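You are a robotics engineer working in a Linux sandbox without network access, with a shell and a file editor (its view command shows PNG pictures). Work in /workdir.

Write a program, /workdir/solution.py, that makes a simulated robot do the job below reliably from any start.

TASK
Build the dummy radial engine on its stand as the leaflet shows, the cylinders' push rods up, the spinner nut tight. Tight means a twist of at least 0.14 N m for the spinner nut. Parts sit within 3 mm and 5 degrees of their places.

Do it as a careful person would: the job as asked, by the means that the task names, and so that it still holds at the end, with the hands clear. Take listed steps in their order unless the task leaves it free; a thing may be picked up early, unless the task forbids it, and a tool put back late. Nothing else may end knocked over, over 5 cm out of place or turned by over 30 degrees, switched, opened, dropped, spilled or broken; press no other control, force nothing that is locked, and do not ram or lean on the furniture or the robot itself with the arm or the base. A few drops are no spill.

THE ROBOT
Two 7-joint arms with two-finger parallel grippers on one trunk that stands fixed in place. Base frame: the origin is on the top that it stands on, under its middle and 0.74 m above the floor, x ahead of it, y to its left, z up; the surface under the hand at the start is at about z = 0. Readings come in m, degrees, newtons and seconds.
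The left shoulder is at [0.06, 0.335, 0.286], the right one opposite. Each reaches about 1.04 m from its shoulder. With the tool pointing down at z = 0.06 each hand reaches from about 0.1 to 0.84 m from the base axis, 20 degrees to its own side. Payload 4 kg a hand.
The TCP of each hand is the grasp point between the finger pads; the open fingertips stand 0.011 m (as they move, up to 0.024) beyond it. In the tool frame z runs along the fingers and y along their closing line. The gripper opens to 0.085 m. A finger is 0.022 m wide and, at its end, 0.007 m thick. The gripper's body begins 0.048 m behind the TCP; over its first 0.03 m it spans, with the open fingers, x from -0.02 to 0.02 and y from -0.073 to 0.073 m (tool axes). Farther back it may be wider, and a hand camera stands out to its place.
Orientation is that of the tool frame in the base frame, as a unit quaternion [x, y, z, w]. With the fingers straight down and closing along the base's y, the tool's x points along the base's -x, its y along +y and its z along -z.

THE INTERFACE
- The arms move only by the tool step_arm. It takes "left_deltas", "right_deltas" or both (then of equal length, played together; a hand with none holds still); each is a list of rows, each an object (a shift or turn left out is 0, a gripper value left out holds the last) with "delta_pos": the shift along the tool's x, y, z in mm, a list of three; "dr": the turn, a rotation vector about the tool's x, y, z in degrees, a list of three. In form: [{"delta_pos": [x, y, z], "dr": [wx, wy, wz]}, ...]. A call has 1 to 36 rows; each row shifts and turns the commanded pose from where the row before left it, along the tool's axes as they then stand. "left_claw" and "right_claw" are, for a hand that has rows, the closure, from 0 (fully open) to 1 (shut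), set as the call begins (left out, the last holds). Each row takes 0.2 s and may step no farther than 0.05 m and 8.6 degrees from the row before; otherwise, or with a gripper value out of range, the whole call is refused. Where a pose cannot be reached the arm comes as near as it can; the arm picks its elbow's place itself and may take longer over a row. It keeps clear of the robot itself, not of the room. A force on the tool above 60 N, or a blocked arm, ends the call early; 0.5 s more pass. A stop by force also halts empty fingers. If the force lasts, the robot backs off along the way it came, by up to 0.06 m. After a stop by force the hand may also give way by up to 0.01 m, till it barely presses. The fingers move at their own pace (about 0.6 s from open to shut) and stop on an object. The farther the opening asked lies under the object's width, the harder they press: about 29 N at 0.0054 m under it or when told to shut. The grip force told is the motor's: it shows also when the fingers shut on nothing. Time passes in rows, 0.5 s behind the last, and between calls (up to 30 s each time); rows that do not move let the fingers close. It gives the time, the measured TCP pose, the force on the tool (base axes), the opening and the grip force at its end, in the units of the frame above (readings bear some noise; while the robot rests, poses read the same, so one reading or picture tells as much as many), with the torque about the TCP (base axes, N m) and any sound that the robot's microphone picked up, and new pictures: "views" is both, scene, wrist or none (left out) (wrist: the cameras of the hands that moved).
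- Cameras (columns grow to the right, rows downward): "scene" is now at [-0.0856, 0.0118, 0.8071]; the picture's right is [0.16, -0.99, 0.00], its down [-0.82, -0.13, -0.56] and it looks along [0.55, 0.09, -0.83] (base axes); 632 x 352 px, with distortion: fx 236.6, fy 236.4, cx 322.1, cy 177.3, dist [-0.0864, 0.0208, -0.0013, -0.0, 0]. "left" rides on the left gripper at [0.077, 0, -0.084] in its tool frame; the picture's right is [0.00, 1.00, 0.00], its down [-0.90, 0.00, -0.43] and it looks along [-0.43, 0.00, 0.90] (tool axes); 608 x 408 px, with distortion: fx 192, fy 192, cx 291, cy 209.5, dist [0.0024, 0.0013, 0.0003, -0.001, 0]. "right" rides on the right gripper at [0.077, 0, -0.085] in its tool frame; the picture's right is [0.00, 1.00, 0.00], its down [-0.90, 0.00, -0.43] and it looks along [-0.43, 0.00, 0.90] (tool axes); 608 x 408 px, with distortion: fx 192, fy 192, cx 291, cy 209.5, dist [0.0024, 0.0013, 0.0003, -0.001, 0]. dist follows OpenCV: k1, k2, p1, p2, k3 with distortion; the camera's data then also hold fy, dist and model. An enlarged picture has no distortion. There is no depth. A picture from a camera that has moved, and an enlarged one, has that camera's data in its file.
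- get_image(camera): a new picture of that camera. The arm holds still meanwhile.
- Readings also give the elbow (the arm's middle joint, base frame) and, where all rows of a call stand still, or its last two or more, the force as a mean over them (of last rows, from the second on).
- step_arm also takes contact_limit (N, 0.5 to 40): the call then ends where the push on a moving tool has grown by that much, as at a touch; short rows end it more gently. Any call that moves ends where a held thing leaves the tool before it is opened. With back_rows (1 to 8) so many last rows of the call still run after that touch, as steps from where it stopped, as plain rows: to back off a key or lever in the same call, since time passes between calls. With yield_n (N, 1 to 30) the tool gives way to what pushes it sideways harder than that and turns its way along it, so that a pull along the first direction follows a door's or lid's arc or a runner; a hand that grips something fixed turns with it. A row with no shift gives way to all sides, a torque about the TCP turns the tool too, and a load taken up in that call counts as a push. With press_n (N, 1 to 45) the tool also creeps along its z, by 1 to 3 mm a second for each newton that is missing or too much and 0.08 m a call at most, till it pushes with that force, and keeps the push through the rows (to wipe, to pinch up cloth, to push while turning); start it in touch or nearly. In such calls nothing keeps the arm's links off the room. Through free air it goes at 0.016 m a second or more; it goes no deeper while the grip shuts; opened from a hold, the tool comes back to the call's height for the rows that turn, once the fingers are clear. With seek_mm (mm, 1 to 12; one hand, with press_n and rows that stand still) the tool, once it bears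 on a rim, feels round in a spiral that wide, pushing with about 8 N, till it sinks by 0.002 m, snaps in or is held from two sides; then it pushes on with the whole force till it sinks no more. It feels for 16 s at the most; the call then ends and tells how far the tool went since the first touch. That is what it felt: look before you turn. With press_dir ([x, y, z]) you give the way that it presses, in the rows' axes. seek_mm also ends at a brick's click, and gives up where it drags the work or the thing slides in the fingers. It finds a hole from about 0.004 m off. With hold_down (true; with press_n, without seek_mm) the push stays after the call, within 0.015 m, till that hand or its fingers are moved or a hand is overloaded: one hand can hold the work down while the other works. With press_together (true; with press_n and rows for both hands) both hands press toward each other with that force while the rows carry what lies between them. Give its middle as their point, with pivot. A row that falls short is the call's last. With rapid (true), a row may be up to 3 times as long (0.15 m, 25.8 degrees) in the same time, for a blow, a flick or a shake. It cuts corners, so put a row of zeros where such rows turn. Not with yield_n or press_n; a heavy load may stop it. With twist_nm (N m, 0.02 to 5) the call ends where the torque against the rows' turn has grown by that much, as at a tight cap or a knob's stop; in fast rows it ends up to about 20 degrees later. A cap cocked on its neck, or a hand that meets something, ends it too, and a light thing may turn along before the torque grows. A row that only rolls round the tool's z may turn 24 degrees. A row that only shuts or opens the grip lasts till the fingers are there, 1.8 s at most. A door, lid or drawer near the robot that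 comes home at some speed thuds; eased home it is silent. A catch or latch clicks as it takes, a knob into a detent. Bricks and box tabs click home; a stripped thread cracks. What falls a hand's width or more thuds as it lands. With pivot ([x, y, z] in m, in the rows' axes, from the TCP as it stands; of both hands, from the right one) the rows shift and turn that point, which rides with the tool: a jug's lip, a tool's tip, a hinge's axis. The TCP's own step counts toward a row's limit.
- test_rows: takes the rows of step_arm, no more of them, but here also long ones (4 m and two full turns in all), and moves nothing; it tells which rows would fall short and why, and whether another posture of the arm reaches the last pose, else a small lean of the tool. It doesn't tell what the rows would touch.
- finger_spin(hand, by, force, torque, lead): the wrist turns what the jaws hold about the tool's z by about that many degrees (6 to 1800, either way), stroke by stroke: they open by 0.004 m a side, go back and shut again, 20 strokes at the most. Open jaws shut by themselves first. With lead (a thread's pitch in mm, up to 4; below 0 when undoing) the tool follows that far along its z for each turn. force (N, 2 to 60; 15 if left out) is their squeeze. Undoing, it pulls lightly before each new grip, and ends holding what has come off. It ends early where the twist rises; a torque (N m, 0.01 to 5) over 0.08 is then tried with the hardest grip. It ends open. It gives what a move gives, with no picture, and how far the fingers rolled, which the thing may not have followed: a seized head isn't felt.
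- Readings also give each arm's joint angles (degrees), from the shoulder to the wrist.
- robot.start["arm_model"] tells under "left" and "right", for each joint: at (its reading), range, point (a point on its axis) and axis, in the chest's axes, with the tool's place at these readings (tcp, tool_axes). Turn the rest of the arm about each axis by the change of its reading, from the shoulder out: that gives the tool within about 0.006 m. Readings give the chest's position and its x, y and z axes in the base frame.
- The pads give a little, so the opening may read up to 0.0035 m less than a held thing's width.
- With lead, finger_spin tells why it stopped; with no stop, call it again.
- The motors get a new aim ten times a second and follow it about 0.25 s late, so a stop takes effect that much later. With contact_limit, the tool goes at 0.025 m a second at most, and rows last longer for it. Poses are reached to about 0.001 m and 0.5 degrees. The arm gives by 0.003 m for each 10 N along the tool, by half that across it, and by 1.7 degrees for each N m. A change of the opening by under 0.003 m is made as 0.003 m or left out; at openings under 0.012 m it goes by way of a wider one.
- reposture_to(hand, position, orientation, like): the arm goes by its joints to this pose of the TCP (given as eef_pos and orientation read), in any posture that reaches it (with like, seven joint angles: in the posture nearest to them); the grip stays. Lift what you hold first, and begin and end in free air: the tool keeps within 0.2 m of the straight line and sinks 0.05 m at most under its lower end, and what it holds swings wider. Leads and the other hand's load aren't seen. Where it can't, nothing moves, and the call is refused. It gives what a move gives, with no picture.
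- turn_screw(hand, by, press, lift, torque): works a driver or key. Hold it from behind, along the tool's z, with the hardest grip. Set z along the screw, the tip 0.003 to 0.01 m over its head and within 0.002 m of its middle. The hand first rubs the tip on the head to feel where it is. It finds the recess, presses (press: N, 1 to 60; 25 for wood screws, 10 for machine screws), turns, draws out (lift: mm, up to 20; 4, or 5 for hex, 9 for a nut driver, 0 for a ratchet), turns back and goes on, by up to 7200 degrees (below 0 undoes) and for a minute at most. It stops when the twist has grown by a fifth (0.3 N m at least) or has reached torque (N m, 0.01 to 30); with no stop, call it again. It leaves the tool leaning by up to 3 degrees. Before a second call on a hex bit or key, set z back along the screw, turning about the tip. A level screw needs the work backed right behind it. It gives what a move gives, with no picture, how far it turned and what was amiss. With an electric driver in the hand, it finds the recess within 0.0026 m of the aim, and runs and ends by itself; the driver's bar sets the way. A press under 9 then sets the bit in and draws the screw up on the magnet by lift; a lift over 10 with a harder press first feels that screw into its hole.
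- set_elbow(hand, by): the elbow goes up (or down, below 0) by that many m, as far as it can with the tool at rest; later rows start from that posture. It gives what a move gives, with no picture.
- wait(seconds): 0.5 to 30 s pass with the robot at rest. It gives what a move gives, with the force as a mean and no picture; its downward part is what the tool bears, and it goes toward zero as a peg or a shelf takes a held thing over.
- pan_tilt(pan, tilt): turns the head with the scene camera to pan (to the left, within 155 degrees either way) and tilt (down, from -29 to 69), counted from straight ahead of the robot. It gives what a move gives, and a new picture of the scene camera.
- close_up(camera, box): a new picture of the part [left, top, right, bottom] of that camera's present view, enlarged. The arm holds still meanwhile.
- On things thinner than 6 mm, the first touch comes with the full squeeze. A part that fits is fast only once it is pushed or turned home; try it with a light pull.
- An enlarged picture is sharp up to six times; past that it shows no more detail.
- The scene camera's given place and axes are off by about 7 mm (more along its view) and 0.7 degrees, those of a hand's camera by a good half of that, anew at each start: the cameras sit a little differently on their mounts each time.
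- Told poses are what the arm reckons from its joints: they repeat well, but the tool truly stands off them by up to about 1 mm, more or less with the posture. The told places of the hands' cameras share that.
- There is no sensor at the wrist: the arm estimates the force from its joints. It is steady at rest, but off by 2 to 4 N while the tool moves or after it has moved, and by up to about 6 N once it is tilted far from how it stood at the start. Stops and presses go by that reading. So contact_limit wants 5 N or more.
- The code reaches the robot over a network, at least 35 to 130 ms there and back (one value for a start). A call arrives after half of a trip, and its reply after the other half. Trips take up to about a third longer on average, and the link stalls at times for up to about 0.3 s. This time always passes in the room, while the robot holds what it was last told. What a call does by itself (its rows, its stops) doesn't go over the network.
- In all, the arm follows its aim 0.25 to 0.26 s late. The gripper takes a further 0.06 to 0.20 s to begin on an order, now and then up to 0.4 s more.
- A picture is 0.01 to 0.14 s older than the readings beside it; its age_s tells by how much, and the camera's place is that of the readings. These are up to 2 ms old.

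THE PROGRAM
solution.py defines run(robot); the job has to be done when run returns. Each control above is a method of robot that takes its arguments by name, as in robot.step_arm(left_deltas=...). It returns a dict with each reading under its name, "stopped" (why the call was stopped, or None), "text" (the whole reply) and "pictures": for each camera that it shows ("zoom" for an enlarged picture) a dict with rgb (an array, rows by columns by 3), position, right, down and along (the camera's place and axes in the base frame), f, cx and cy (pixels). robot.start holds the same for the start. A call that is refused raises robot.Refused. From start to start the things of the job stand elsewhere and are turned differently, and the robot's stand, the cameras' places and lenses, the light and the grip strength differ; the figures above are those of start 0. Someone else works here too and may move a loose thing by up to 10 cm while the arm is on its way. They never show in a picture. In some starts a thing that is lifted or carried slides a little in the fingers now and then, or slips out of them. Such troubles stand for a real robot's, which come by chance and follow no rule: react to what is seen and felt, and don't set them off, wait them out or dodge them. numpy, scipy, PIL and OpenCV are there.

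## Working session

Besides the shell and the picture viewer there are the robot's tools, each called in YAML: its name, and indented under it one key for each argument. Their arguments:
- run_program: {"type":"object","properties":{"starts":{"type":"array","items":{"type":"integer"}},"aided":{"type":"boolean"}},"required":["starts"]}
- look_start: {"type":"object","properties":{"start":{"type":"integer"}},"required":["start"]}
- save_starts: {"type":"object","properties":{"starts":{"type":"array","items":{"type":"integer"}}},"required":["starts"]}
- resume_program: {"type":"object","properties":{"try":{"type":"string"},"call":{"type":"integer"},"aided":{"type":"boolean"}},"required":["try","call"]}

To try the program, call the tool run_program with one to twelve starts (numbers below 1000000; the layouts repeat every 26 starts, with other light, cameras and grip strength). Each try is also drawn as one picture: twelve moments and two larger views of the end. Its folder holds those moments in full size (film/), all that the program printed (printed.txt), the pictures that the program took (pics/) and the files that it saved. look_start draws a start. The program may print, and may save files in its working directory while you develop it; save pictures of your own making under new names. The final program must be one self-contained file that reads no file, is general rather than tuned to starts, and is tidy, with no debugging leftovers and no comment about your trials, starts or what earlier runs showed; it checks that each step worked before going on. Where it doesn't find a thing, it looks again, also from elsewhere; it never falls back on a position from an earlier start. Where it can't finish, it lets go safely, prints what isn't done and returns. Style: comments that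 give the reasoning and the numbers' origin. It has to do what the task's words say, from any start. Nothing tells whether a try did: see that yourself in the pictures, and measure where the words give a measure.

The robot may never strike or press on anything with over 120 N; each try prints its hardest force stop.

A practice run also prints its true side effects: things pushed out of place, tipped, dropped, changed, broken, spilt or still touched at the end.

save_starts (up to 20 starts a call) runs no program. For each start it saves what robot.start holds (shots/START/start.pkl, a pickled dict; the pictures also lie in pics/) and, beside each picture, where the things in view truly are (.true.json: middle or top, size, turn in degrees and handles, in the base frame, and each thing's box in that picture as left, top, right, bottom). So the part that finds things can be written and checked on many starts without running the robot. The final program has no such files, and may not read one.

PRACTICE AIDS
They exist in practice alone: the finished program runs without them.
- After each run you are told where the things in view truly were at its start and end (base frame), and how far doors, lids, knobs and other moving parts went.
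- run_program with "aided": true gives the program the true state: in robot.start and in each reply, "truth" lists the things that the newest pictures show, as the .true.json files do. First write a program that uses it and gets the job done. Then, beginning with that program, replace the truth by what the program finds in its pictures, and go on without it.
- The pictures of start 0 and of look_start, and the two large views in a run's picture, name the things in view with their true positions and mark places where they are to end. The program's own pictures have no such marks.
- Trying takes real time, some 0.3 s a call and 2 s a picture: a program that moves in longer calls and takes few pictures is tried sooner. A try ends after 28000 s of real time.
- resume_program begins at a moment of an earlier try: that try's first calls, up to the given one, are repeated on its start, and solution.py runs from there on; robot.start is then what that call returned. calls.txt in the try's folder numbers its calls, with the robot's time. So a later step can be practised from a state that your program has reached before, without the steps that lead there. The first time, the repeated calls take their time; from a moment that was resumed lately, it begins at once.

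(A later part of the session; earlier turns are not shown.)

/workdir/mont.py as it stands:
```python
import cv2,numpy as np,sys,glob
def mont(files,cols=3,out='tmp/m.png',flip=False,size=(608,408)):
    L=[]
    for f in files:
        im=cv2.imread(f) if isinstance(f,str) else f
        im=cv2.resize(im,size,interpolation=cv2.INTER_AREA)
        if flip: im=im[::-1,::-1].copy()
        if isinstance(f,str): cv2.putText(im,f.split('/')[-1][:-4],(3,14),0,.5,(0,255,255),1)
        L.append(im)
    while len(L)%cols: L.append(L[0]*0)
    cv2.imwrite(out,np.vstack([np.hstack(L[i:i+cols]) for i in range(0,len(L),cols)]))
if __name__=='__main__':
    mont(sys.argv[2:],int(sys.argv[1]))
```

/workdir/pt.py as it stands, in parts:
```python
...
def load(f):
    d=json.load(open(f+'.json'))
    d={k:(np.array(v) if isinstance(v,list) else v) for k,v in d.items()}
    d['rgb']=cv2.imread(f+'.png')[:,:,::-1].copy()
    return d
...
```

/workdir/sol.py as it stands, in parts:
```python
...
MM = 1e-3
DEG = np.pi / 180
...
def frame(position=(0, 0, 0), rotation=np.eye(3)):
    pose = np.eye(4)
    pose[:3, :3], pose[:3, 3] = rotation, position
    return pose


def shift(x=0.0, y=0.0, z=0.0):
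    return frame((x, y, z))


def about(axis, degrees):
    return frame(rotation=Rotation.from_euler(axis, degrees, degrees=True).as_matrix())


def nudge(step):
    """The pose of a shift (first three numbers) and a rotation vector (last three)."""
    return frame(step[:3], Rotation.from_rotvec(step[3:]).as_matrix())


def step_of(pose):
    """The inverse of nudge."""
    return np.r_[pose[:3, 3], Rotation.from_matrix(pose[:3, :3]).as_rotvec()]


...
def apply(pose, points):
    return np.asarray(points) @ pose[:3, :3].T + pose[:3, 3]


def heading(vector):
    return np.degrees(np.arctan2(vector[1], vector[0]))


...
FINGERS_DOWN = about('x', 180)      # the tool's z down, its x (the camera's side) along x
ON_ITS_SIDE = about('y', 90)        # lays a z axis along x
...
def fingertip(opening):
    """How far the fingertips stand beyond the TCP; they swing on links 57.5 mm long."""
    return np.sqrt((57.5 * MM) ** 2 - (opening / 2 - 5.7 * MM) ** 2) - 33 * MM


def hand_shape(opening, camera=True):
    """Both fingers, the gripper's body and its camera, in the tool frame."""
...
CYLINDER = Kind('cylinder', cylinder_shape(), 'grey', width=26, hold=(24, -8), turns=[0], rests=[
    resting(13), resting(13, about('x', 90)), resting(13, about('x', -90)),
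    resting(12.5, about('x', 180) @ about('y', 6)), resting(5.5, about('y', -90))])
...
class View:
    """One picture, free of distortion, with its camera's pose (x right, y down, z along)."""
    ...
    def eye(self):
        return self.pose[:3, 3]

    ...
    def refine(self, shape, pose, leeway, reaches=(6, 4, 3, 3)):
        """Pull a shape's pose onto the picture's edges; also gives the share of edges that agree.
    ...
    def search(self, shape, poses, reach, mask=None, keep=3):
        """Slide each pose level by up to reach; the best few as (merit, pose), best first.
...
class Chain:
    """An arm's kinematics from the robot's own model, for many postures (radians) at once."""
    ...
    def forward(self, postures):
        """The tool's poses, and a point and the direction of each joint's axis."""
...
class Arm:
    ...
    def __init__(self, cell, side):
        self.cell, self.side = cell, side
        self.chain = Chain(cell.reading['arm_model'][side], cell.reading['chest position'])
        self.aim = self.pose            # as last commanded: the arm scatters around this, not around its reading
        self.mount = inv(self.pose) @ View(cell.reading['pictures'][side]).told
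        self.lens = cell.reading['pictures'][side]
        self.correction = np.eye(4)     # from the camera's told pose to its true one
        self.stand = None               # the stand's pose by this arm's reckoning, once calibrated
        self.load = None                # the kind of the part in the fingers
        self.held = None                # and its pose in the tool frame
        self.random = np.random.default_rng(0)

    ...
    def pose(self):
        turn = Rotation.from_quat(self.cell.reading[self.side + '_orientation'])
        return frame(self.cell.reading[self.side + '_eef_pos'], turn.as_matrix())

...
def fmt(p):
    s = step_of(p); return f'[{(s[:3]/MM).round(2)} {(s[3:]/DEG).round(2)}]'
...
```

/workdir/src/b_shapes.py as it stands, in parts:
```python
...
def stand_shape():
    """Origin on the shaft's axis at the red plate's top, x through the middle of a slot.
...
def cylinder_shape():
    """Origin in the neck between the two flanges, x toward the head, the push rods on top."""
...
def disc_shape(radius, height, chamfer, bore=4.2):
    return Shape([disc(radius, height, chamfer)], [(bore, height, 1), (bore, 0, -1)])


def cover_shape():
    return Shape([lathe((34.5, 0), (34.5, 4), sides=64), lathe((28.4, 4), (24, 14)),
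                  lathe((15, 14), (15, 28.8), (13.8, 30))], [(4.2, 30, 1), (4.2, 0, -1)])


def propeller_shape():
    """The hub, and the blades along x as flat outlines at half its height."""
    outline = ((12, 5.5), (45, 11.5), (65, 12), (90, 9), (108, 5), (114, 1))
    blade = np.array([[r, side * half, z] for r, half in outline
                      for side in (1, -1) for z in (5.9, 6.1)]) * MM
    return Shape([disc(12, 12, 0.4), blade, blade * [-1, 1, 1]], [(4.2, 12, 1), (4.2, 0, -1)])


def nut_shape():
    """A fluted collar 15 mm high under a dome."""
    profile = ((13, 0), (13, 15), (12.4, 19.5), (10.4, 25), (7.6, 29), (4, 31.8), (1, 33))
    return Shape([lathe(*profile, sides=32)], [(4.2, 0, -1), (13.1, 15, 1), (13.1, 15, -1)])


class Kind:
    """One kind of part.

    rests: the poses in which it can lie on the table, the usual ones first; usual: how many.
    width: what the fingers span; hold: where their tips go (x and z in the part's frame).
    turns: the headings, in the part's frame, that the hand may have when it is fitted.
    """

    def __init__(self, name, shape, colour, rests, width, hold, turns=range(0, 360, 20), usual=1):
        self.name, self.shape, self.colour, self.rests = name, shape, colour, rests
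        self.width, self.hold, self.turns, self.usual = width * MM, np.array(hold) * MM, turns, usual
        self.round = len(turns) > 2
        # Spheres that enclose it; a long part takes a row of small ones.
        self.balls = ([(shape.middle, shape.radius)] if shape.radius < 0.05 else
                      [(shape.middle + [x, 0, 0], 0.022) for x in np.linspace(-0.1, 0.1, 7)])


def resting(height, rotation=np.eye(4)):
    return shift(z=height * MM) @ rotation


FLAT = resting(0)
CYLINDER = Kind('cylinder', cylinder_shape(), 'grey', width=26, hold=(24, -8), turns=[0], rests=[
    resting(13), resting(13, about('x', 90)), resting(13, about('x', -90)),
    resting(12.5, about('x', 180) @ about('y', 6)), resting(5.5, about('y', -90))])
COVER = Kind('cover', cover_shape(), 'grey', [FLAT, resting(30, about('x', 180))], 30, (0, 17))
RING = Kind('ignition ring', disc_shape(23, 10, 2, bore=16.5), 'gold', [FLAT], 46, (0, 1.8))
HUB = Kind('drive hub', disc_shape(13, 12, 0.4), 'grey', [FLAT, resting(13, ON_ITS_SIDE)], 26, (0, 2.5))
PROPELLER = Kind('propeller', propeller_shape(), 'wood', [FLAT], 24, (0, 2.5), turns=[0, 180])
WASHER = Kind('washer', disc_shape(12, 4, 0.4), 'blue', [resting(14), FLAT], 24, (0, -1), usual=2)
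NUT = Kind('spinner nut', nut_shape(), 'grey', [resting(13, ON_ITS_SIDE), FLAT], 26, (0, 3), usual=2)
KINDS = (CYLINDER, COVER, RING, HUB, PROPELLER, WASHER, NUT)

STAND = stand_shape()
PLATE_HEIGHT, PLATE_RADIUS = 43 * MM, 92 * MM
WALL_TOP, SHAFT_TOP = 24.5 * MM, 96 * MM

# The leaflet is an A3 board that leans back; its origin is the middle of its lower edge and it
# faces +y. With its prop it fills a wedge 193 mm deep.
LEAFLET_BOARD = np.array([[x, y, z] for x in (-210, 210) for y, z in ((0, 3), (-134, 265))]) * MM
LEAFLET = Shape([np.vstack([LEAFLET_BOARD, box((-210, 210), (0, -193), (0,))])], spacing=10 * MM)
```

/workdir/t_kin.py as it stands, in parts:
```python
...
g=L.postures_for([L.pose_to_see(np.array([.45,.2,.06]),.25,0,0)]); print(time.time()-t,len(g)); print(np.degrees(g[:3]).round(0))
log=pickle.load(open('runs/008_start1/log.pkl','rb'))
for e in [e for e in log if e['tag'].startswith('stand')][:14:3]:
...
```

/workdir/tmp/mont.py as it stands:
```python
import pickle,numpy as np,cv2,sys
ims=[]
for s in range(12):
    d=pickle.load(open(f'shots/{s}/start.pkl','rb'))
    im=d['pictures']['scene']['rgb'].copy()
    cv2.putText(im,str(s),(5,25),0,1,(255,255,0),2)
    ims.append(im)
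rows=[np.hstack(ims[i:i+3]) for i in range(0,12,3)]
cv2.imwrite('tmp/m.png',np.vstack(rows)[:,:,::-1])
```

run_program:
  starts: [1]

```text
start 1: the program ran to its end; ended at 129 s after 71 calls; force stops 0; side effects: none; picture: runs/010_start1/film.png
truly, at the start (base frame, m): finned cylinder middle [0.883, 0.304, 0.015], turned 37.0 degrees; finned cylinder middle [0.575, 0.292, 0.015], turned -74.0 degrees; finned cylinder middle [0.698, 0.323, 0.015], turned -54.0 degrees; finned cylinder middle [0.77, 0.402, 0.015], turned 164.0 degrees; finned cylinder middle [0.577, 0.134, 0.015], turned -45.0 degrees; finned cylinder middle [0.68, 0.118, 0.015], turned -22.0 degrees; finned cylinder middle [0.822, 0.203, 0.015], turned -54.0 degrees; crankcase cover middle [0.281, 0.233, 0.015], turned -178.0 degrees; ignition ring middle [0.306, 0.113, 0.005], turned -147.0 degrees; drive hub middle [0.117, 0.148, 0.006], turned 49.0 degrees; wooden propeller middle [0.373, 0.386, 0.006], turned 16.0 degrees; propeller washer middle [0.183, 0.305, 0.016], turned 171.0 degrees; spinner nut middle [0.614, 0.405, 0.013], turned -148.0 degrees; leaflet middle [0.474, -0.072, 0.133], turned -173.0 degrees
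truly, at the end (base frame, m): finned cylinder middle [0.883, 0.304, 0.015], turned 37.0 degrees; finned cylinder middle [0.507, 0.22, 0.059], turned 13.0 degrees; finned cylinder middle [0.698, 0.323, 0.015], turned -54.0 degrees; finned cylinder middle [0.475, 0.259, 0.059], turned 64.0 degrees; finned cylinder middle [0.425, 0.259, 0.059], turned 115.0 degrees; finned cylinder middle [0.822, 0.203, 0.015], turned -54.0 degrees; crankcase cover middle [0.281, 0.233, 0.015], turned -178.0 degrees; ignition ring middle [0.306, 0.113, 0.005], turned -147.0 degrees; drive hub middle [0.117, 0.148, 0.006], turned 49.0 degrees; wooden propeller middle [0.373, 0.386, 0.006], turned 16.0 degrees; propeller washer middle [0.183, 0.305, 0.016], turned 171.0 degrees; spinner nut middle [0.614, 0.405, 0.013], turned -148.0 degrees; washer peg middle [0.183, 0.305, 0.011], turned 171.0 degrees; leaflet middle [0.474, -0.072, 0.133], turned -173.0 degrees
91044776119403
stand [[0.16 0.01 0.25] [ 0.  0. -0.]] 0.9333333333333333
over t=92 z=98.4 off=[[ 0.65  0.02 -0.1 ] [-0.12  0.02 -0.  ]] F=[ 0.5 -0.1  1. ] w=25.7 stop=None
outer in t=92 z=94.5 off=[[-0.21  0.54  0.  ] [-0.12  0.02 -0.  ]] F=[ 0.8 -0.3  1.7] w=25.7 stop=None
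inward t=93 z=94.6 off=[[ 0.91 -0.14 -0.1 ] [-0.08  0.18 -0.1 ]] F=[1.3 2.6 1.2] w=25.7 stop=None
inner in t=94 z=90.0 off=[[ 0.63  0.44 -0.7 ] [-0.18  0.12 -0.1 ]] F=[1.1 2.2 1.8] w=25.7 stop=None
seated t=96 z=73.3 off=[[ 0. -0.  0.] [-0. -0. -0.]] F=[-0.3  0.8  3. ] w=25.7 stop=stopped in row 2 (left hand): the force on the tool changed by as much as was asked; the commanded pose now lies on the row's line, as far along as the tool got
depth [[0.12 0.45 1.03] [-0.06  0.07  0.  ]]
open t=97 z=73.2 off=[[ 0.  -0.   0.1] [-0. -0. -0.]] F=[-0.5  0.1  2.4] w=36.7 stop=None
placed [[ 0.24 -0.19  1.98] [-0.46  1.11  0.19]] 0.7507418397626113
[0.62, 0.41, 0.4]
cyl [[ 1.88 -0.26 -0.32] [ 0.29 -0.46 -0.57]] 0.8342391304347826
above t=106 z=58.3 off=[[-0.14 -0.07  0.73] [-0.02 -0.11  0.02]] F=[0.1 0.5 0.5] w=44.5 stop=None
down t=108 z=28.6 off=[[-0.36 -0.09  0.43] [ 0.09 -0.13  0.27]] F=[-1.4 -0.6  0.7] w=44.5 stop=None
shut t=109 z=28.8 off=[[-0.26  0.41  0.23] [ 0.09 -0.13  0.27]] F=[-1.5 -0.3  1. ] w=26.1 stop=None
lifted t=111 z=109.1 off=[[-0.1   0.02 -0.07] [ 0.09 -0.13  0.27]] F=[ 0.6 -1.  -1.5] w=26.1 stop=None
hover t=120 z=101.6 off=[[ 0.66 -0.15  0.13] [-0.1  -0.18  0.13]] F=[-0.8  0.7  2.4] w=26.1 stop=None
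held [[ 0.34 -0.66 -0.05] [-0.82 -0.14  0.48]] 0.5736677115987461
stand [[-0.    0.2   0.28] [-0.    0.01 -0.01]] 0.7372881355932204
over t=121 z=98.7 off=[[-0.33 -0.17 -0.69] [0.06 0.03 0.15]] F=[-0.5 -0.6  1.7] w=26.1 stop=None
outer in t=122 z=94.8 off=[[ 0.25 -0.23 -0.59] [ 0.16 -0.04  0.05]] F=[-1.2  1.4  3.7] w=26.1 stop=None
inward t=122 z=94.9 off=[[ 2.12 -0.2  -0.69] [0.12 0.12 0.05]] F=[-2.3  3.1  3.3] w=26.1 stop=None
inner in t=123 z=88.9 off=[[ 2.61 -0.29  0.11] [ 0.15  0.38 -0.11]] F=[-3.4  4.1  2.6] w=26.1 stop=None
seated t=125 z=72.8 off=[[-0.  0.  0.] [-0. -0. -0.]] F=[-2.8  0.8  3.4] w=26.1 stop=stopped in row 2 (left hand): the force on the tool changed by as much as was asked; the commanded pose now lies on the row's line, as far along as the tool got
depth [[ 2.1  -0.35  0.7 ] [ 0.18 -0.22  0.1 ]]
open t=126 z=72.6 off=[[-2.01  0.05  0.2 ] [-0. -0. -0.]] F=[-1.3 -1.3  1.6] w=36.3 stop=None
placed [[ 0.17 -0.66  0.75] [-0.39 -0.65  0.2 ]] 0.8005952380952381
```

```bash
cd /workdir; cut -c1-150 runs/010_start1/printed.txt | head -48; ls runs/010_start1; python3 -c "
from mont import mont; import glob
f=sorted(glob.glob('runs/010_start1/v*hover.jpg'))+sorted(glob.glob('runs/010_start1/v*placed.jpg'))
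mont([f[0],f[2],f[3],sorted(glob.glob('runs/010_start1/pics/*left.png'))[-1]],2,size=(912,612))"
```

```text
calib 0.9590643274853801 (array([0.4516, 0.2101, 0.0455]), np.float64(-90.0))
calib 0.9645494830132939 (array([0.45  , 0.2029, 0.0453]), np.float64(-90.0))
calib 0.8591749644381224 (array([0.4545, 0.205 , 0.0451]), np.float64(-90.2))
calib 0.7932489451476793 (array([0.4471, 0.2081, 0.0452]), np.float64(-90.1))
calib 0.9499304589707928 (array([0.4474, 0.2082, 0.0447]), np.float64(-90.0))
calib 0.9569444444444445 (array([0.4478, 0.2046, 0.0444]), np.float64(-90.0))
calibrated [-3.3  -3.56  1.86 -0.39 -0.07 -0.07 -1.95  3.04 -0.29  0.02 -0.   -0.04] [0.4508 0.2066 0.0427] -90.01 0.23
[0.63, 0.43, 0.4]
cyl [[ 1.14  0.87 -0.17] [ 0.16 -0.66 -0.48]] 0.7935656836461126
above t=51 z=59.2 off=[[ 0.02 -0.4  -0.17] [-0.07 -0.09  0.16]] F=[-0.4 -0.9  0.9] w=45.2 stop=None
down t=53 z=29.1 off=[[-0.35 -0.19 -0.07] [-0.07 -0.09  0.16]] F=[ 0.1 -1.2  1.1] w=45.2 stop=None
shut t=54 z=29.1 off=[[-0.37 -0.09 -0.07] [-0.07 -0.09  0.16]] F=[-0.1 -1.1  1.3] w=25.7 stop=None
lifted t=56 z=109.0 off=[[0.4  0.12 0.03] [-0.07 -0.09  0.16]] F=[ 0.4 -1.5 -1.2] w=25.7 stop=None
hover t=64 z=102.1 off=[[ 0.2  -0.04 -0.33] [-0.13  0.19  0.22]] F=[ 0.9 -0.6  0.1] w=25.7 stop=None
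held [[-0.42 -0.79 -0.52] [ 0.1  -0.17  0.37]] 0.7379518072289156
stand [[-0.12 -0.11  0.13] [-0.    0.    0.02]] 0.9464285714285714
over t=65 z=98.6 off=[[ 0.05  0.3  -0.25] [-0.09 -0.1  -0.02]] F=[ 0.9 -1.2  0. ] w=25.7 stop=None
outer in t=65 z=95.1 off=[[ 0.11 -0.4  -0.56] [-0.09 -0.1  -0.13]] F=[ 1.5 -1.4  0. ] w=25.7 stop=None
inward t=66 z=94.6 off=[[ 0.2  -0.12 -0.06] [-0.09 -0.1  -0.13]] F=[ 1.5 -1.2 -0.1] w=25.7 stop=None
inner in t=67 z=89.5 off=[[ 0.57 -0.86 -0.16] [-0.09 -0.1  -0.13]] F=[ 1.  -0.8 -0.7] w=25.7 stop=None
seated t=69 z=73.2 off=[[-0.  0. -0.] [ 0. -0.  0.]] F=[-0.7  0.9  0.5] w=25.7 stop=stopped in row 2 (left hand): the force on the tool changed by as 
depth [[-0.11 -0.32  0.9 ] [-0.09  0.1   0.13]]
open t=70 z=73.2 off=[[-0.  0. -0.] [ 0. -0.  0.]] F=[-0.5  0.9 -0.1] w=36.3 stop=None
placed [[ 0.29 -0.34  0.68] [-0.48 -0.5   0.26]] 0.7507246376811594
[0.63, 0.4, 0.4]
cyl [[ 0.62 -0.04 -0.24] [ 0.34 -0.37 -0.24]] 0.7907608695652174
above t=78 z=59.2 off=[[-0.32 -0.14 -0.17] [ 0.11 -0.04  0.04]] F=[-0.7 -1.1  1.3] w=45.6 stop=None
down t=80 z=28.2 off=[[-0.54 -0.49  0.83] [ 0.11 -0.04  0.04]] F=[-0.1 -1.   0.6] w=45.6 stop=None
shut t=82 z=29.3 off=[[-0.04 -0.57 -0.27] [ 0.11 -0.04  0.04]] F=[ 0.2 -1.   0.1] w=25.7 stop=None
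lifted t=83 z=109.7 off=[[ 0.24 -0.14 -0.67] [0.26 0.02 0.04]] F=[-0.7 -1.2 -0.7] w=25.7 stop=None
hover t=91 z=101.6 off=[[0.29 0.03 0.15] [-0.14  0.03  0.11]] F=[ 0.2 -0.3  1. ] w=25.7 stop=None
held [[-0.4  -0.52 -0.3 ] [0.02 0.01 0.11]] 0.5791044776119403
stand [[0.16 0.01 0.25] [ 0.  0. -0.]] 0.9333333333333333
over t=92 z=98.4 off=[[ 0.65  0.02 -0.1 ] [-0.12  0.02 -0.  ]] F=[ 0.5 -0.1  1. ] w=25.7 stop=None
outer in t=92 z=94.5 off=[[-0.21  0.54  0.  ] [-0.12  0.02 -0.  ]] F=[ 0.8 -0.3  1.7] w=25.7 stop=None
inward t=93 z=94.6 off=[[ 0.91 -0.14 -0.1 ] [-0.08  0.18 -0.1 ]] F=[1.3 2.6 1.2] w=25.7 stop=None
inner in t=94 z=90.0 off=[[ 0.63  0.44 -0.7 ] [-0.18  0.12 -0.1 ]] F=[1.1 2.2 1.8] w=25.7 stop=None
seated t=96 z=73.3 off=[[ 0. -0.  0.] [-0. -0. -0.]] F=[-0.3  0.8  3. ] w=25.7 stop=stopped in row 2 (left hand): the force on the tool changed by as 
depth [[0.12 0.45 1.03] [-0.06  0.07  0.  ]]
open t=97 z=73.2 off=[[ 0.  -0.   0.1] [-0. -0. -0.]] F=[-0.5  0.1  2.4] w=36.7 stop=None
placed [[ 0.24 -0.19  1.98] [-0.46  1.11  0.19]] 0.7507418397626113
[0.62, 0.41, 0.4]
cyl [[ 1.88 -0.26 -0.32] [ 0.29 -0.46 -0.57]] 0.8342391304347826
above t=106 z=58.3 off=[[-0.14 -0.07  0.73] [-0.02 -0.11  0.02]] F=[0.1 0.5 0.5] w=44.5 stop=None
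down t=108 z=28.6 off=[[-0.36 -0.09  0.43] [ 0.09 -0.13  0.27]] F=[-1.4 -0.6  0.7] w=44.5 stop=None
shut t=109 z=28.8 off=[[-0.26  0.41  0.23] [ 0.09 -0.13  0.27]] F=[-1.5 -0.3  1. ] w=26.1 stop=None
lifted t=111 z=109.1 off=[[-0.1   0.02 -0.07] [ 0.09 -0.13  0.27]] F=[ 0.6 -1.  -1.5] w=26.1 stop=None
hover t=120 z=101.6 off=[[ 0.66 -0.15  0.13] [-0.1  -0.18  0.13]] F=[-0.8  0.7  2.4] w=26.1 stop=None
calls.txt
film
film.png
pics
printed.txt
solution.py
v001_pick.jpg
v002_hover.jpg
v003_placed.jpg
v004_pick.jpg
v005_hover.jpg
v006_placed.jpg
v007_pick.jpg
v008_hover.jpg
v009_placed.jpg
```

View /workdir/tmp/m.png

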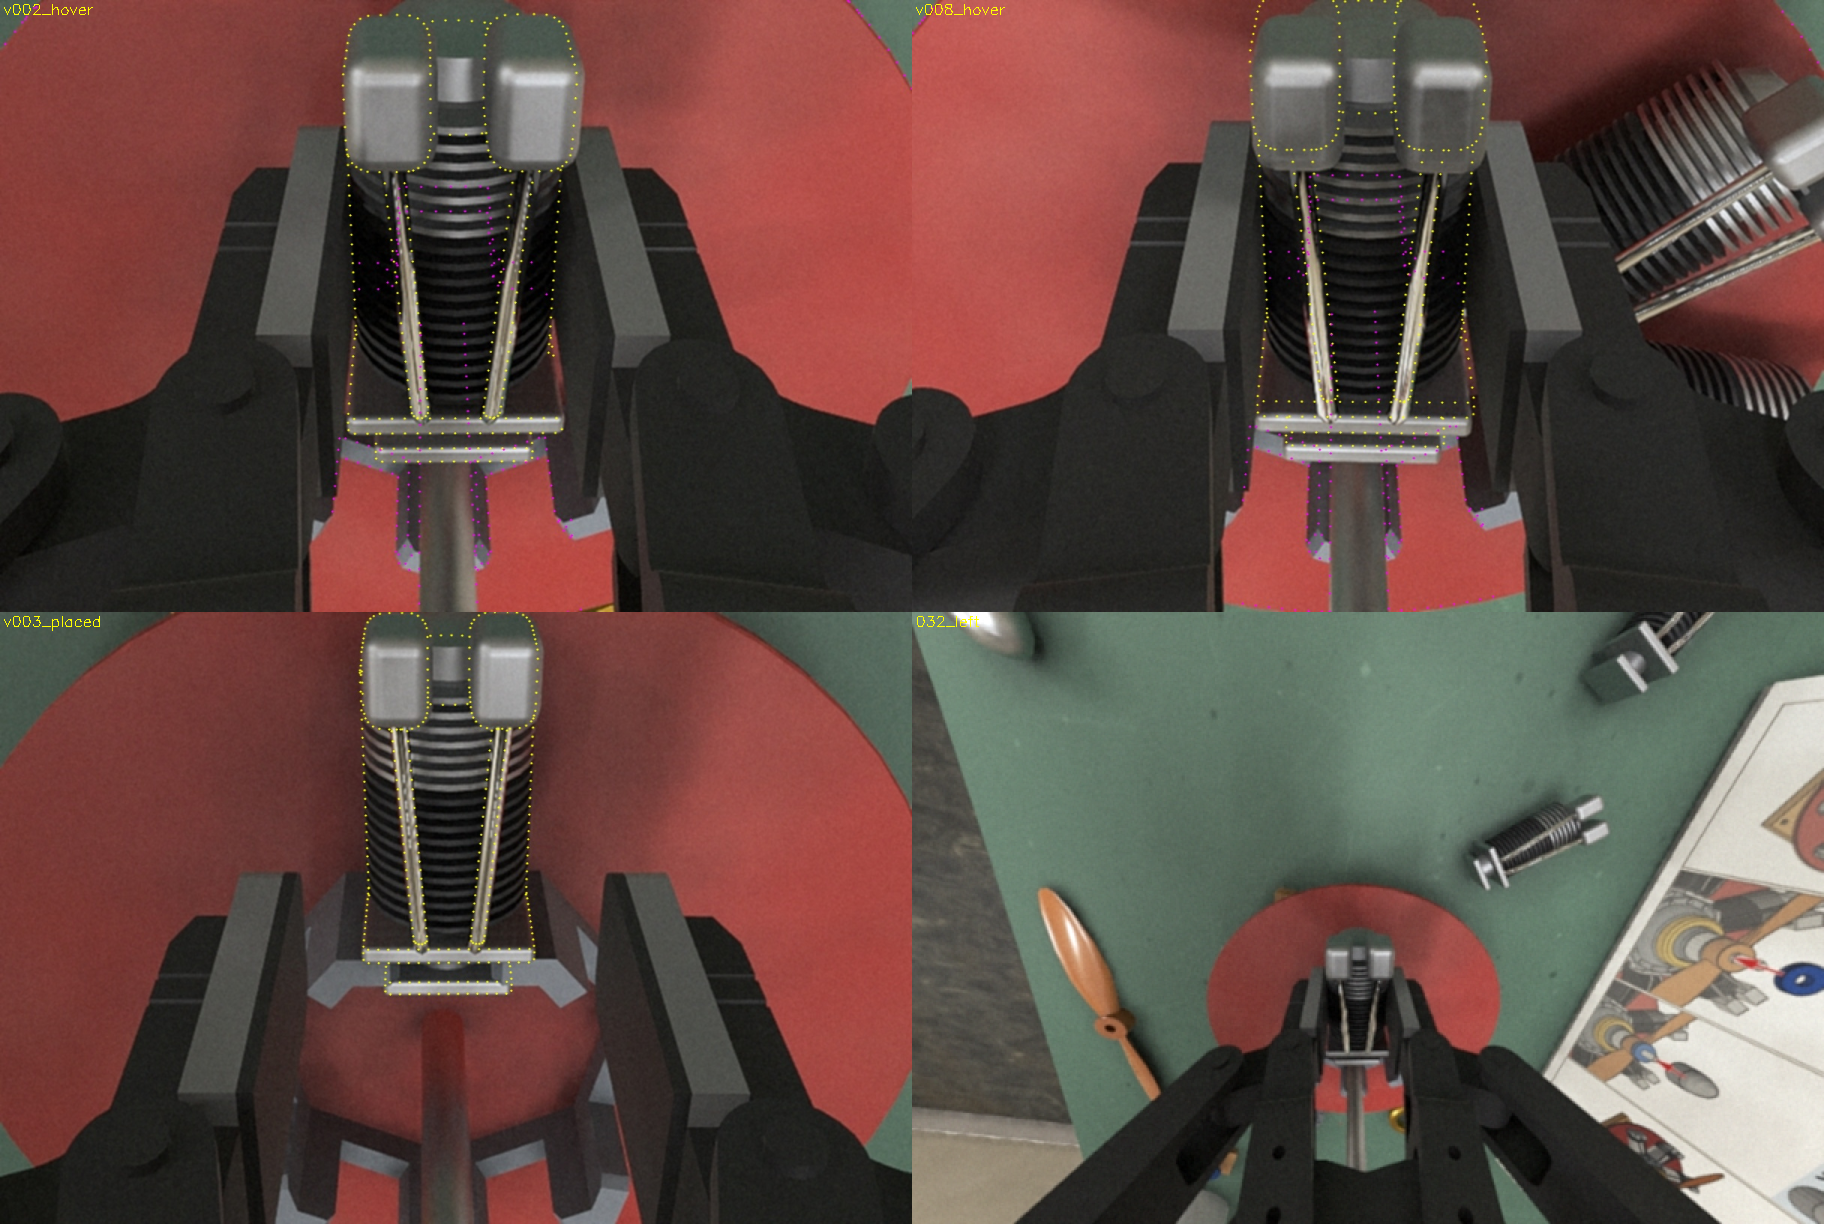

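```bash
cd /workdir; cat pt.py | head -20; ls runs/010_start1/pics | grep png | tr '\n' ' '; cat runs/010_start1/pics/031_zoom.json; python3 -c "
from mont import mont; import glob
mont(['runs/010_start1/v007_pick.jpg','runs/010_start1/v005_hover.jpg'],2,size=(912,612))"
```

```text
import json,numpy as np,cv2
np.set_printoptions(precision=4,suppress=True,linewidth=150)
def load(f):
    d=json.load(open(f+'.json'))
    d={k:(np.array(v) if isinstance(v,list) else v) for k,v in d.items()}
    d['rgb']=cv2.imread(f+'.png')[:,:,::-1].copy()
    return d
def ray(p,u,v):
    d=p['along']+p['right']*(u-p['cx'])/p['f']+p['down']*(v-p['cy'])/p['f']
    return p['position'],d/np.linalg.norm(d)
def tri(*rs):
    A=sum(np.eye(3)-np.outer(d,d) for o,d in rs);b=sum((np.eye(3)-np.outer(d,d))@o for o,d in rs)
    P=np.linalg.solve(A,b);return P,max(np.linalg.norm(np.cross(P-o,d)) for o,d in rs)
def plane(r,k,val):
    o,d=r;return o+d*(val-o[k])/d[k]
000_left.png 000_right.png 000_scene.png 004_zoom.png 007_zoom.png 010_zoom.png 013_zoom.png 015_zoom.png 018_zoom.png 022_zoom.png 031_zoom.png 032_left.png 041_zoom.png 046_zoom.png 055_zoom.png 064_zoom.png 069_zoom.png 078_zoom.png 087_zoom.png {"position": [0.5812, 0.2356, 0.186], "right": [0.2183, -0.9759, 0.002], "down": [-0.8828, -0.1966, 0.4265], "along": [-0.4158, -0.0949, -0.9045], "f": 661.8, "cx": 282.9, "cy": -8.7, "age_s": 0.026}
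```

View /workdir/tmp/m.png

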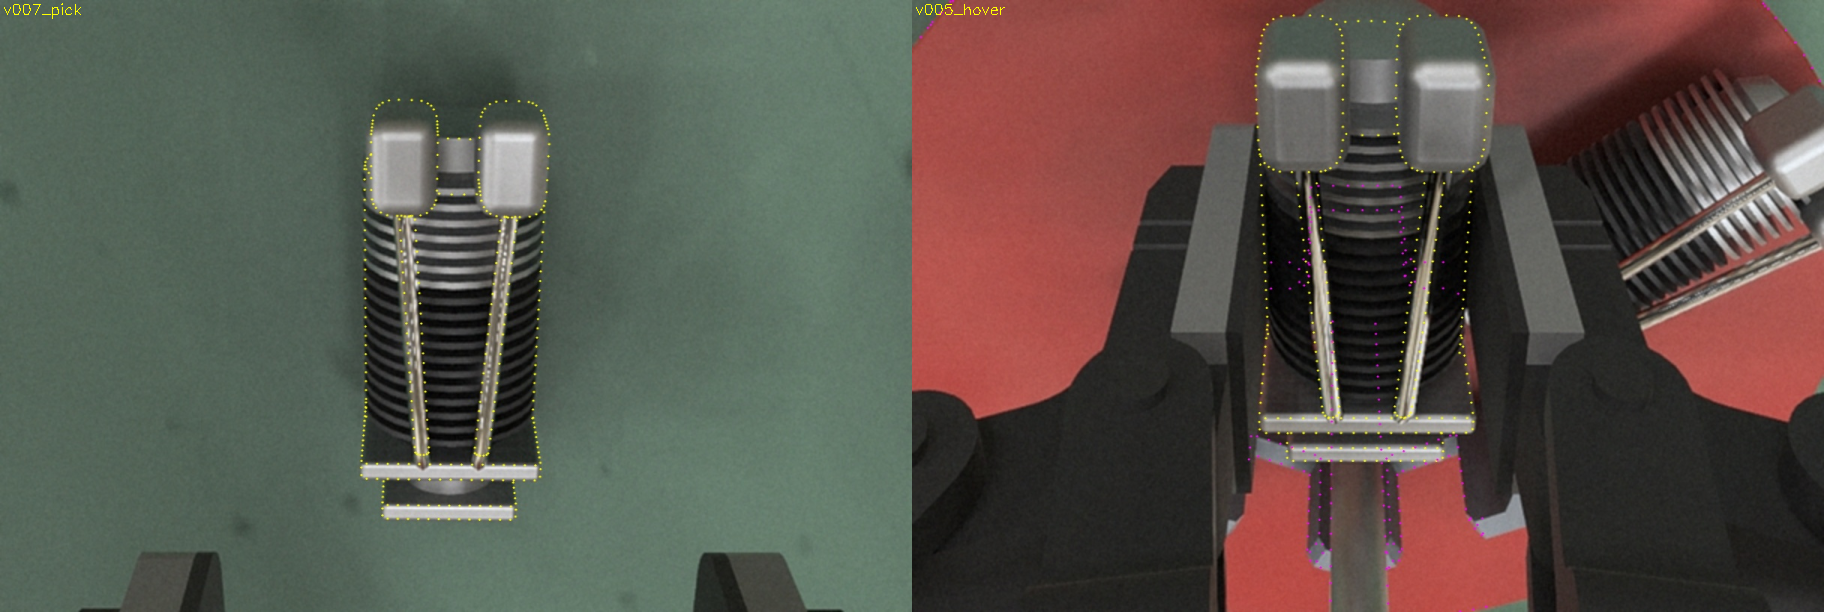

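```bash
cd /workdir; cat > t_held.py <<'EOF'
import pickle, time
from sol import *
import pt
log=pickle.load(open('runs/008_start1/log.pkl','rb'))
M=[]
for e in log[:30]:
    s=e['s']; T=frame(s['left_eef_pos'],Rotation.from_quat(s['left_orientation']).as_matrix())
    M.append(step_of(inv(T)@View(e['pic']).told))
print(np.mean(M,0)[:3]/MM,np.std(M,0)[:3]/MM)
for k in range(6):
    s=pickle.load(open(f'shots/{k}/start.pkl','rb'))
    for h in ('left','right'):
        T=frame(s[h+'_eef_pos'],Rotation.from_quat(s[h+'_orientation']).as_matrix())
        c=Chain(s['arm_model'][h],s['chest position'])
        print(k,h,((inv(T)@View(s['pictures'][h]).told)[:3,3]/MM).round(1),(apply(inv(c.tool),c.points[6])/MM).round(1),end=' | ')
    print()
mount=nudge(np.mean(M,0))
X=nudge(np.array([-3.3,-3.56,1.86,-0.39,-0.07,-0.07])*np.repeat([MM,DEG],3))
kind=CYLINDER
grasp = shift(kind.hold[0], 0, kind.hold[1]) @ FINGERS_DOWN @ shift(z=-fingertip(kind.width))
for n in ('031','055','078'):
    v=View(pt.load(f'runs/010_start1/pics/{n}_zoom'),X); T=v.told@inv(mount)
    v.screens=[(hand_shape(.0257,False),T)]
    exp=T@inv(grasp); t=time.time()
    poses=[T@shift(z=z+.016)@about('y',a)@shift(z=-.016)@inv(grasp) for z in (0,.003,.006) for a in range(-12,13,4)]
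    for m,p in v.search(kind.shape,poses,.008,keep=5):
        q,share=v.refine(kind.shape,p,(2,2,2,2,2,2))
        print(n,round(m,3),fmt(inv(exp)@p),fmt(inv(exp)@q),round(share,2))
    print(time.time()-t)
EOF
python3 t_held.py
```

```text
[ 77.0035   0.3484 -83.9311] [0.7315 0.5044 0.2455]
0 left [ 77.5   0.9 -83.7] [   0.1    0.  -142. ] | 0 right [ 76.6  -0.9 -85.4] [  -0.     0.1 -142. ] | 
1 left [ 76.4  -0.7 -83.9] [   0.    -0.  -142.1] | 1 right [ 77.3   0.2 -85.3] [  -0.     0.  -142.1] | 
2 left [ 77.3  -0.6 -83.7] [   0.    -0.  -142.1] | 2 right [ 76.4   0.6 -85.4] [   0.    -0.  -142.1] | 
3 left [ 77.8  -0.  -83.7] [  -0.1   -0.  -142. ] | 3 right [ 76.    0.3 -85.4] [  -0.    0. -142.] | 
4 left [ 77.7   0.2 -83.5] [  -0.1    0.1 -142.1] | 4 right [ 76.2  -0.4 -85.4] [   0.1   -0.  -142. ] | 
5 left [ 77.1  -0.5 -83.7] [   0.    0. -142.] | 5 right [ 76.5   0.5 -85.6] [   0.    0. -142.] | 
031 0.623 [[-7.17 -0.83 -9.31] [ 0. -8.  0.]] [[-5.85 -0.17 -8.94] [ 0.48 -9.21 -0.89]] 0.63
031 0.617 [[-3.6  -0.76 -2.99] [0. 0. 0.]] [[-2.96 -0.33 -2.03] [ 0.64  0.31 -0.33]] 0.6
031 0.609 [[-4.29 -0.77 -6.32] [ 0. -8.  0.]] [[-2.8  -0.54 -4.76] [ 0.75 -8.23  0.26]] 0.62
031 0.606 [[-6.45 -0.81 -5.97] [0. 0. 0.]] [[-5.29 -0.56 -5.16] [-0.16 -0.43 -0.08]] 0.56
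031 0.603 [[-2.42 -0.73 -3.33] [ 0. -8.  0.]] [[-2.12 -0.6  -3.58] [ 0.39 -8.68  0.17]] 0.71
0.18425822257995605
055 0.616 [[-0.88 -0.71 -0.  ] [-0. -0.  0.]] [[-1.14 -0.33 -0.17] [ 0.2   0.07 -0.44]] 0.69
055 0.61 [[-7.2  -0.83 -9.34] [ 0. -8.  0.]] [[-6.66 -0.76 -9.38] [ 0.52 -8.58  0.05]] 0.56
055 0.604 [[-3.62 -0.76 -3.  ] [-0. -0.  0.]] [[-1.66 -0.51 -1.06] [ 0.19 -0.08 -0.3 ]] 0.65
055 0.602 [[-1.54 -0.02 -3.34] [ 0. -8.  0.]] [[-0.83 -0.67 -2.65] [-0.52 -7.72  0.55]] 0.7
055 0.597 [[-4.3  -0.05 -6.34] [ 0. -8.  0.]] [[-4.11 -0.26 -5.41] [ 0.16 -7.27  0.1 ]] 0.62
0.12316155433654785
078 0.599 [[-4.55 -0.05 -3.02] [ 0. -0. -0.]] [[-4.51 -0.26 -2.75] [ 0.3  -0.21  0.27]] 0.56
078 0.594 [[-7.45 -0.08 -6.03] [ 0. -0. -0.]] [[-7.49  0.31 -5.55] [ 0.25  0.3  -0.81]] 0.52
078 0.592 [[-1.78 -0.02 -0.01] [ 0. -0. -0.]] [[-1.13 -0.41  0.26] [-1.85 -0.07  0.15]] 0.66
078 0.585 [[-5.25 -0.06 -6.36] [-0. -8. -0.]] [[-4.05 -0.24 -4.8 ] [-0.62 -7.66  0.08]] 0.66
078 0.584 [[-3.35 -0.04 -3.36] [-0. -8. -0.]] [[-2.9  -0.45 -2.68] [-1.43 -7.45  0.09]] 0.69
0.12171125411987305
```

```bash
cd /workdir; cat > t_mount.py <<'EOF'
import pickle, time
from sol import *
log=pickle.load(open('runs/008_start1/log.pkl','rb'))
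s0=pickle.load(open('shots/1/start.pkl','rb')); c=Chain(s0['arm_model']['left'],s0['chest position'])
A=[];b=[];last=None
for e in log:
    s=e['s']; T=frame(s['left_eef_pos'],Rotation.from_quat(s['left_orientation']).as_matrix())
    if last is not None and np.allclose(T,last): continue
    last=T
    C=View(e['pic']).told; F=c.forward(np.radians([s['left_joint angles']]))[0][0]
    R=(C@inv(frame(rotation=np.array([[0,1,0],[-.9026,0,-.4305],[-.4305,0,.9026]]).T)))[:3,:3]
    d=C[:3,3]-T[:3,3]
    A.append(np.hstack([R,np.eye(3)]));b.append(d)
    print(e['tag'][:8],T[:3,3].round(3),round(heading(T[:3,0])),((d-R@[.077,0,-.084])/MM).round(2),((F[:3,3]-T[:3,3])/MM).round(2),(step_of(inv(T)@frame(T[:3,3],R))[3:]/DEG).round(2))
x=np.linalg.lstsq(np.vstack(A),np.concatenate(b),rcond=None)[0];print(x/MM,np.std(np.vstack(A)@x-np.concatenate(b))/MM)
EOF
python3 t_mount.py
```

```text
stand [0.472 0.201 0.182] 170 [ 1.03 -0.17 -0.21] [0.06 0.24 0.09] [ 0.1  -0.08  0.02]
stand [0.465 0.19  0.182] 125 [ 0.55 -0.58  0.  ] [-0.25 -0.32 -0.12] [0.01 0.01 0.21]
stand [0.451 0.186 0.182] 80 [ 0.58 -0.49  0.01] [-0.44  0.53 -0.25] [-0.13 -0.07  0.07]
stand [0.459 0.233 0.18 ] 80 [ 0.81  0.05 -0.19] [0.58 0.13 0.21] [-0.02  0.    0.02]
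stand [0.439 0.193 0.182] 35 [ 0.72 -0.16 -0.28] [-0.72 -0.74 -0.16] [-0.15 -0.    0.07]
stand [0.397 0.165 0.158] 35 [ 0.4  -0.52 -0.45] [ 0.05 -0.63 -0.22] [-0.17  0.11  0.06]
stand [0.436 0.208 0.183] -10 [ 0.36 -0.47 -0.46] [-0.93 -0.28 -0.33] [-0.03  0.09 -0.1 ]
stand [0.482 0.2   0.18 ] -10 [ 1.   -0.71 -0.26] [-0.07 -0.91  0.28] [0.05 0.1  0.1 ]
stand [0.445 0.22  0.182] -60 [ 0.61  0.22 -0.33] [-0.2  -0.02 -0.28] [-0.06  0.13 -0.07]
stand [0.46  0.222 0.182] -110 [ 0.35 -0.29  0.09] [-0.36  0.24 -0.05] [0.05 0.02 0.02]
stand [0.474 0.261 0.27 ] -110 [ 1.18  0.2  -0.58] [ 0.18 -0.2   0.13] [0.05 0.14 0.11]
stand [0.462 0.196 0.278] -50 [ 0.81 -0.68 -0.12] [ 0.23 -0.85 -0.01] [-0.    0.09  0.02]
stand [0.464 0.208 0.277] 20 [ 0.64 -0.41 -0.34] [-0.18 -0.16  0.24] [-0.    0.02  0.1 ]
stand [0.454 0.216 0.278] 90 [ 1.19 -0.4  -0.02] [ 0.22 -0.06 -0.  ] [ 0.02 -0.05 -0.  ]
cyl [0.583 0.263 0.083] 106 [ 0.77 -0.66  0.44] [-0.64 -0.38 -0.58] [-0.08 -0.02  0.04]
cyl [0.573 0.3   0.091] 106 [ 0.32  1.41 -0.7 ] [-0.39 -0.75 -0.61] [-0.09 -0.09  0.02]
cyl [0.545 0.284 0.084] 16 [ 1.92 -0.88 -0.26] [-0.14 -0.   -0.38] [-0.15  0.21  0.04]
cyl [0.601 0.3   0.086] 16 [0.86 0.09 0.03] [-0.   -0.33  0.21] [-0.02  0.14  0.1 ]
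cyl [0.582 0.306 0.089] 60 [ 0.93 -0.14 -0.29] [-0.27  0.   -0.13] [-0.15 -0.05 -0.06]
cyl [0.568 0.32  0.084] -74 [ 0.65  0.08 -0.64] [ 0.   -0.63 -0.35] [0.05 0.09 0.19]
cyl [0.558 0.35  0.06 ] -74 [ 0.55  0.27 -0.62] [ 0.07 -0.27 -0.25] [-0.03  0.08  0.01]
cyl [0.521 0.277 0.065] 16 [ 0.77 -0.47 -0.06] [-1.04 -0.21 -0.82] [-0.06  0.1   0.11]
nut [0.588 0.39  0.082] 30 [ 0.98  0.21 -0.27] [ 0.38 -0.28 -0.07] [-0.    0.13  0.02]
nut [0.614 0.412 0.088] 90 [0.41 0.13 0.01] [ 0.26 -0.21  0.16] [-0.11 -0.06  0.07]
nut [0.638 0.365 0.072] 120 [ 1.04 -1.46 -0.21] [0.2  0.5  0.59] [ 0.01 -0.18  0.19]
prop [0.347 0.371 0.075] 30 [ 0.45 -0.85 -0.14] [ 0.13  0.01 -0.12] [-0.06 -0.08  0.02]
prop [0.373 0.395 0.08 ] 90 [0.56 0.09 0.14] [-0.23 -0.33 -0.08] [-0.04 -0.04  0.13]
prop [0.396 0.345 0.065] 120 [ 0.8  -0.72 -0.28] [ 0.06  0.05 -0.15] [-0.06  0.01  0.11]
cover [0.281 0.205 0.093] 90 [ 0.61 -0.18  0.07] [-0.26  0.16 -0.25] [-0.06 -0.14 -0.05]
cover [0.255 0.188 0.079] 60 [ 0.69 -0.72 -0.26] [-0.04 -0.61 -0.02] [-0.18  0.05  0.04]
cover [0.289 0.237 0.098] 30 [ 0.7   0.11 -0.19] [ 0.1  -0.05  0.12] [-0.12  0.02 -0.01]
fing [0.45  0.3   0.249] 90 [ 0.77 -0.32  0.18] [ 0.32 -0.27  0.2 ] [-0.06 -0.02  0.04]
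fing [0.45  0.3   0.249] 90 [ 0.77 -0.32  0.18] [ 0.32 -0.27  0.3 ] [-0.05 -0.02  0.04]
fing [0.45  0.3   0.249] 90 [ 0.67 -0.32  0.18] [ 0.22 -0.27  0.3 ] [-0.05 -0.02  0.03]
fing [0.45  0.3   0.249] 90 [ 0.67 -0.32  0.18] [-0.12 -0.26 -0.  ] [-0.05 -0.02  0.03]
fing [0.45  0.3   0.249] 90 [ 0.67 -0.23  0.18] [-0.12 -0.16  0.1 ] [-0.05 -0.03  0.03]
[ 76.92923758   0.00726366 -85.09093311   0.73392605  -0.31088621  -1.1962234 ] 0.30462685768479825
```

```bash
cd /workdir
python3 - <<'EOF'
s=open('src/b_shapes.py').read()
old=s[s.index("class Kind:"):s.index("STAND = stand_shape()")]
new='''class Kind:
    """One kind of part.

    rests: the poses in which it lies on the table, the usual ones first; usual: how many those are.
    grips: ways to hold it, best first, as (a point on the tool's axis, the heading of the
        fingers' closing line, their span), all in the part's frame.
    floor: how low the fingertips may reach beside it while it is upright.
    seat: its height over the plate on the finished engine.
    """

    def __init__(self, name, shape, colour, rests, grips, floor, seat, usual=1):
        self.name, self.shape, self.colour, self.rests, self.usual = name, shape, colour, rests, usual
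        self.grips = [(np.array(point) * MM, turn, span * MM) for point, turn, span in grips]
        self.floor, self.seat = floor * MM, seat * MM
        # Spheres that enclose it; a long part takes a row of small ones.
        self.balls = ([(shape.middle, shape.radius)] if shape.radius < 0.05 else
                      [(shape.middle + [x, 0, 0], 0.022) for x in np.linspace(-0.1, 0.1, 7)])


def resting(height, rotation=np.eye(4)):
    return shift(z=height * MM) @ rotation


def all_round(height, span):
    return [((0, 0, height), turn, span) for turn in range(0, 360, 15)]


FLAT = resting(0)
CYLINDER = Kind('cylinder', cylinder_shape(), 'grey', floor=-8, seat=13.6,
                rests=[resting(12.8), resting(12.9, about('x', 90)), resting(12.9, about('x', -90)),
                       resting(12.5, about('x', 180) @ about('y', 6)), resting(5.5, about('y', -90))],
                grips=[((x, 0, 0), turn, 25.5) for x in (24, 31, 17) for turn in (0, 180)]
                + [((26, 0, 5), turn, 63.2) for turn in (90, 270)])
COVER = Kind('cover', cover_shape(), 'grey', [FLAT, resting(30, about('x', 180))], all_round(30, 30), 17, 24.5)
RING = Kind('ignition ring', disc_shape(23, 10, 2, bore=16.5), 'gold', [FLAT], all_round(16, 46), 2, 38.5)
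HUB = Kind('drive hub', disc_shape(13, 12, 0.4), 'grey', [FLAT, resting(13, ON_ITS_SIDE)],
           all_round(13, 26), 2.5, 54.5)
PROPELLER = Kind('propeller', propeller_shape(), 'wood', [FLAT], all_round(14, 24)[::12], 2.5, 66.5)
WASHER = Kind('washer', disc_shape(12, 4, 0.4), 'blue', [resting(14), FLAT], all_round(11, 24), -1, 78.5, usual=2)
NUT = Kind('spinner nut', nut_shape(), 'grey', [resting(13, ON_ITS_SIDE), FLAT], all_round(14, 26), 3, 82.5, usual=2)
KINDS = (CYLINDER, COVER, RING, HUB, PROPELLER, WASHER, NUT)

'''
s=s.replace(old,new)
open('src/b_shapes.py','w').write(s)
EOF
grep -n "spinner\|nut" -i dims.py shapes0.py | head; python3 -c "
from mont import mont; import pickle,cv2
log=pickle.load(open('runs/008_start1/log.pkl','rb'))
mont([e['pic']['rgb'][...,::-1] for e in log if e['tag'].startswith('nut')]+['runs/005_start1/pics/029_zoom.png','runs/005_start1/pics/032_zoom.png']+[e['pic']['rgb'][...,::-1] for e in log if e['tag'].startswith('prop')][:1],3)"
```

```text
shapes0.py:34:def nut(p):
shapes0.py:37:NUT=[13,15,33,4,12.2,10.3,7.4,3.8]
```

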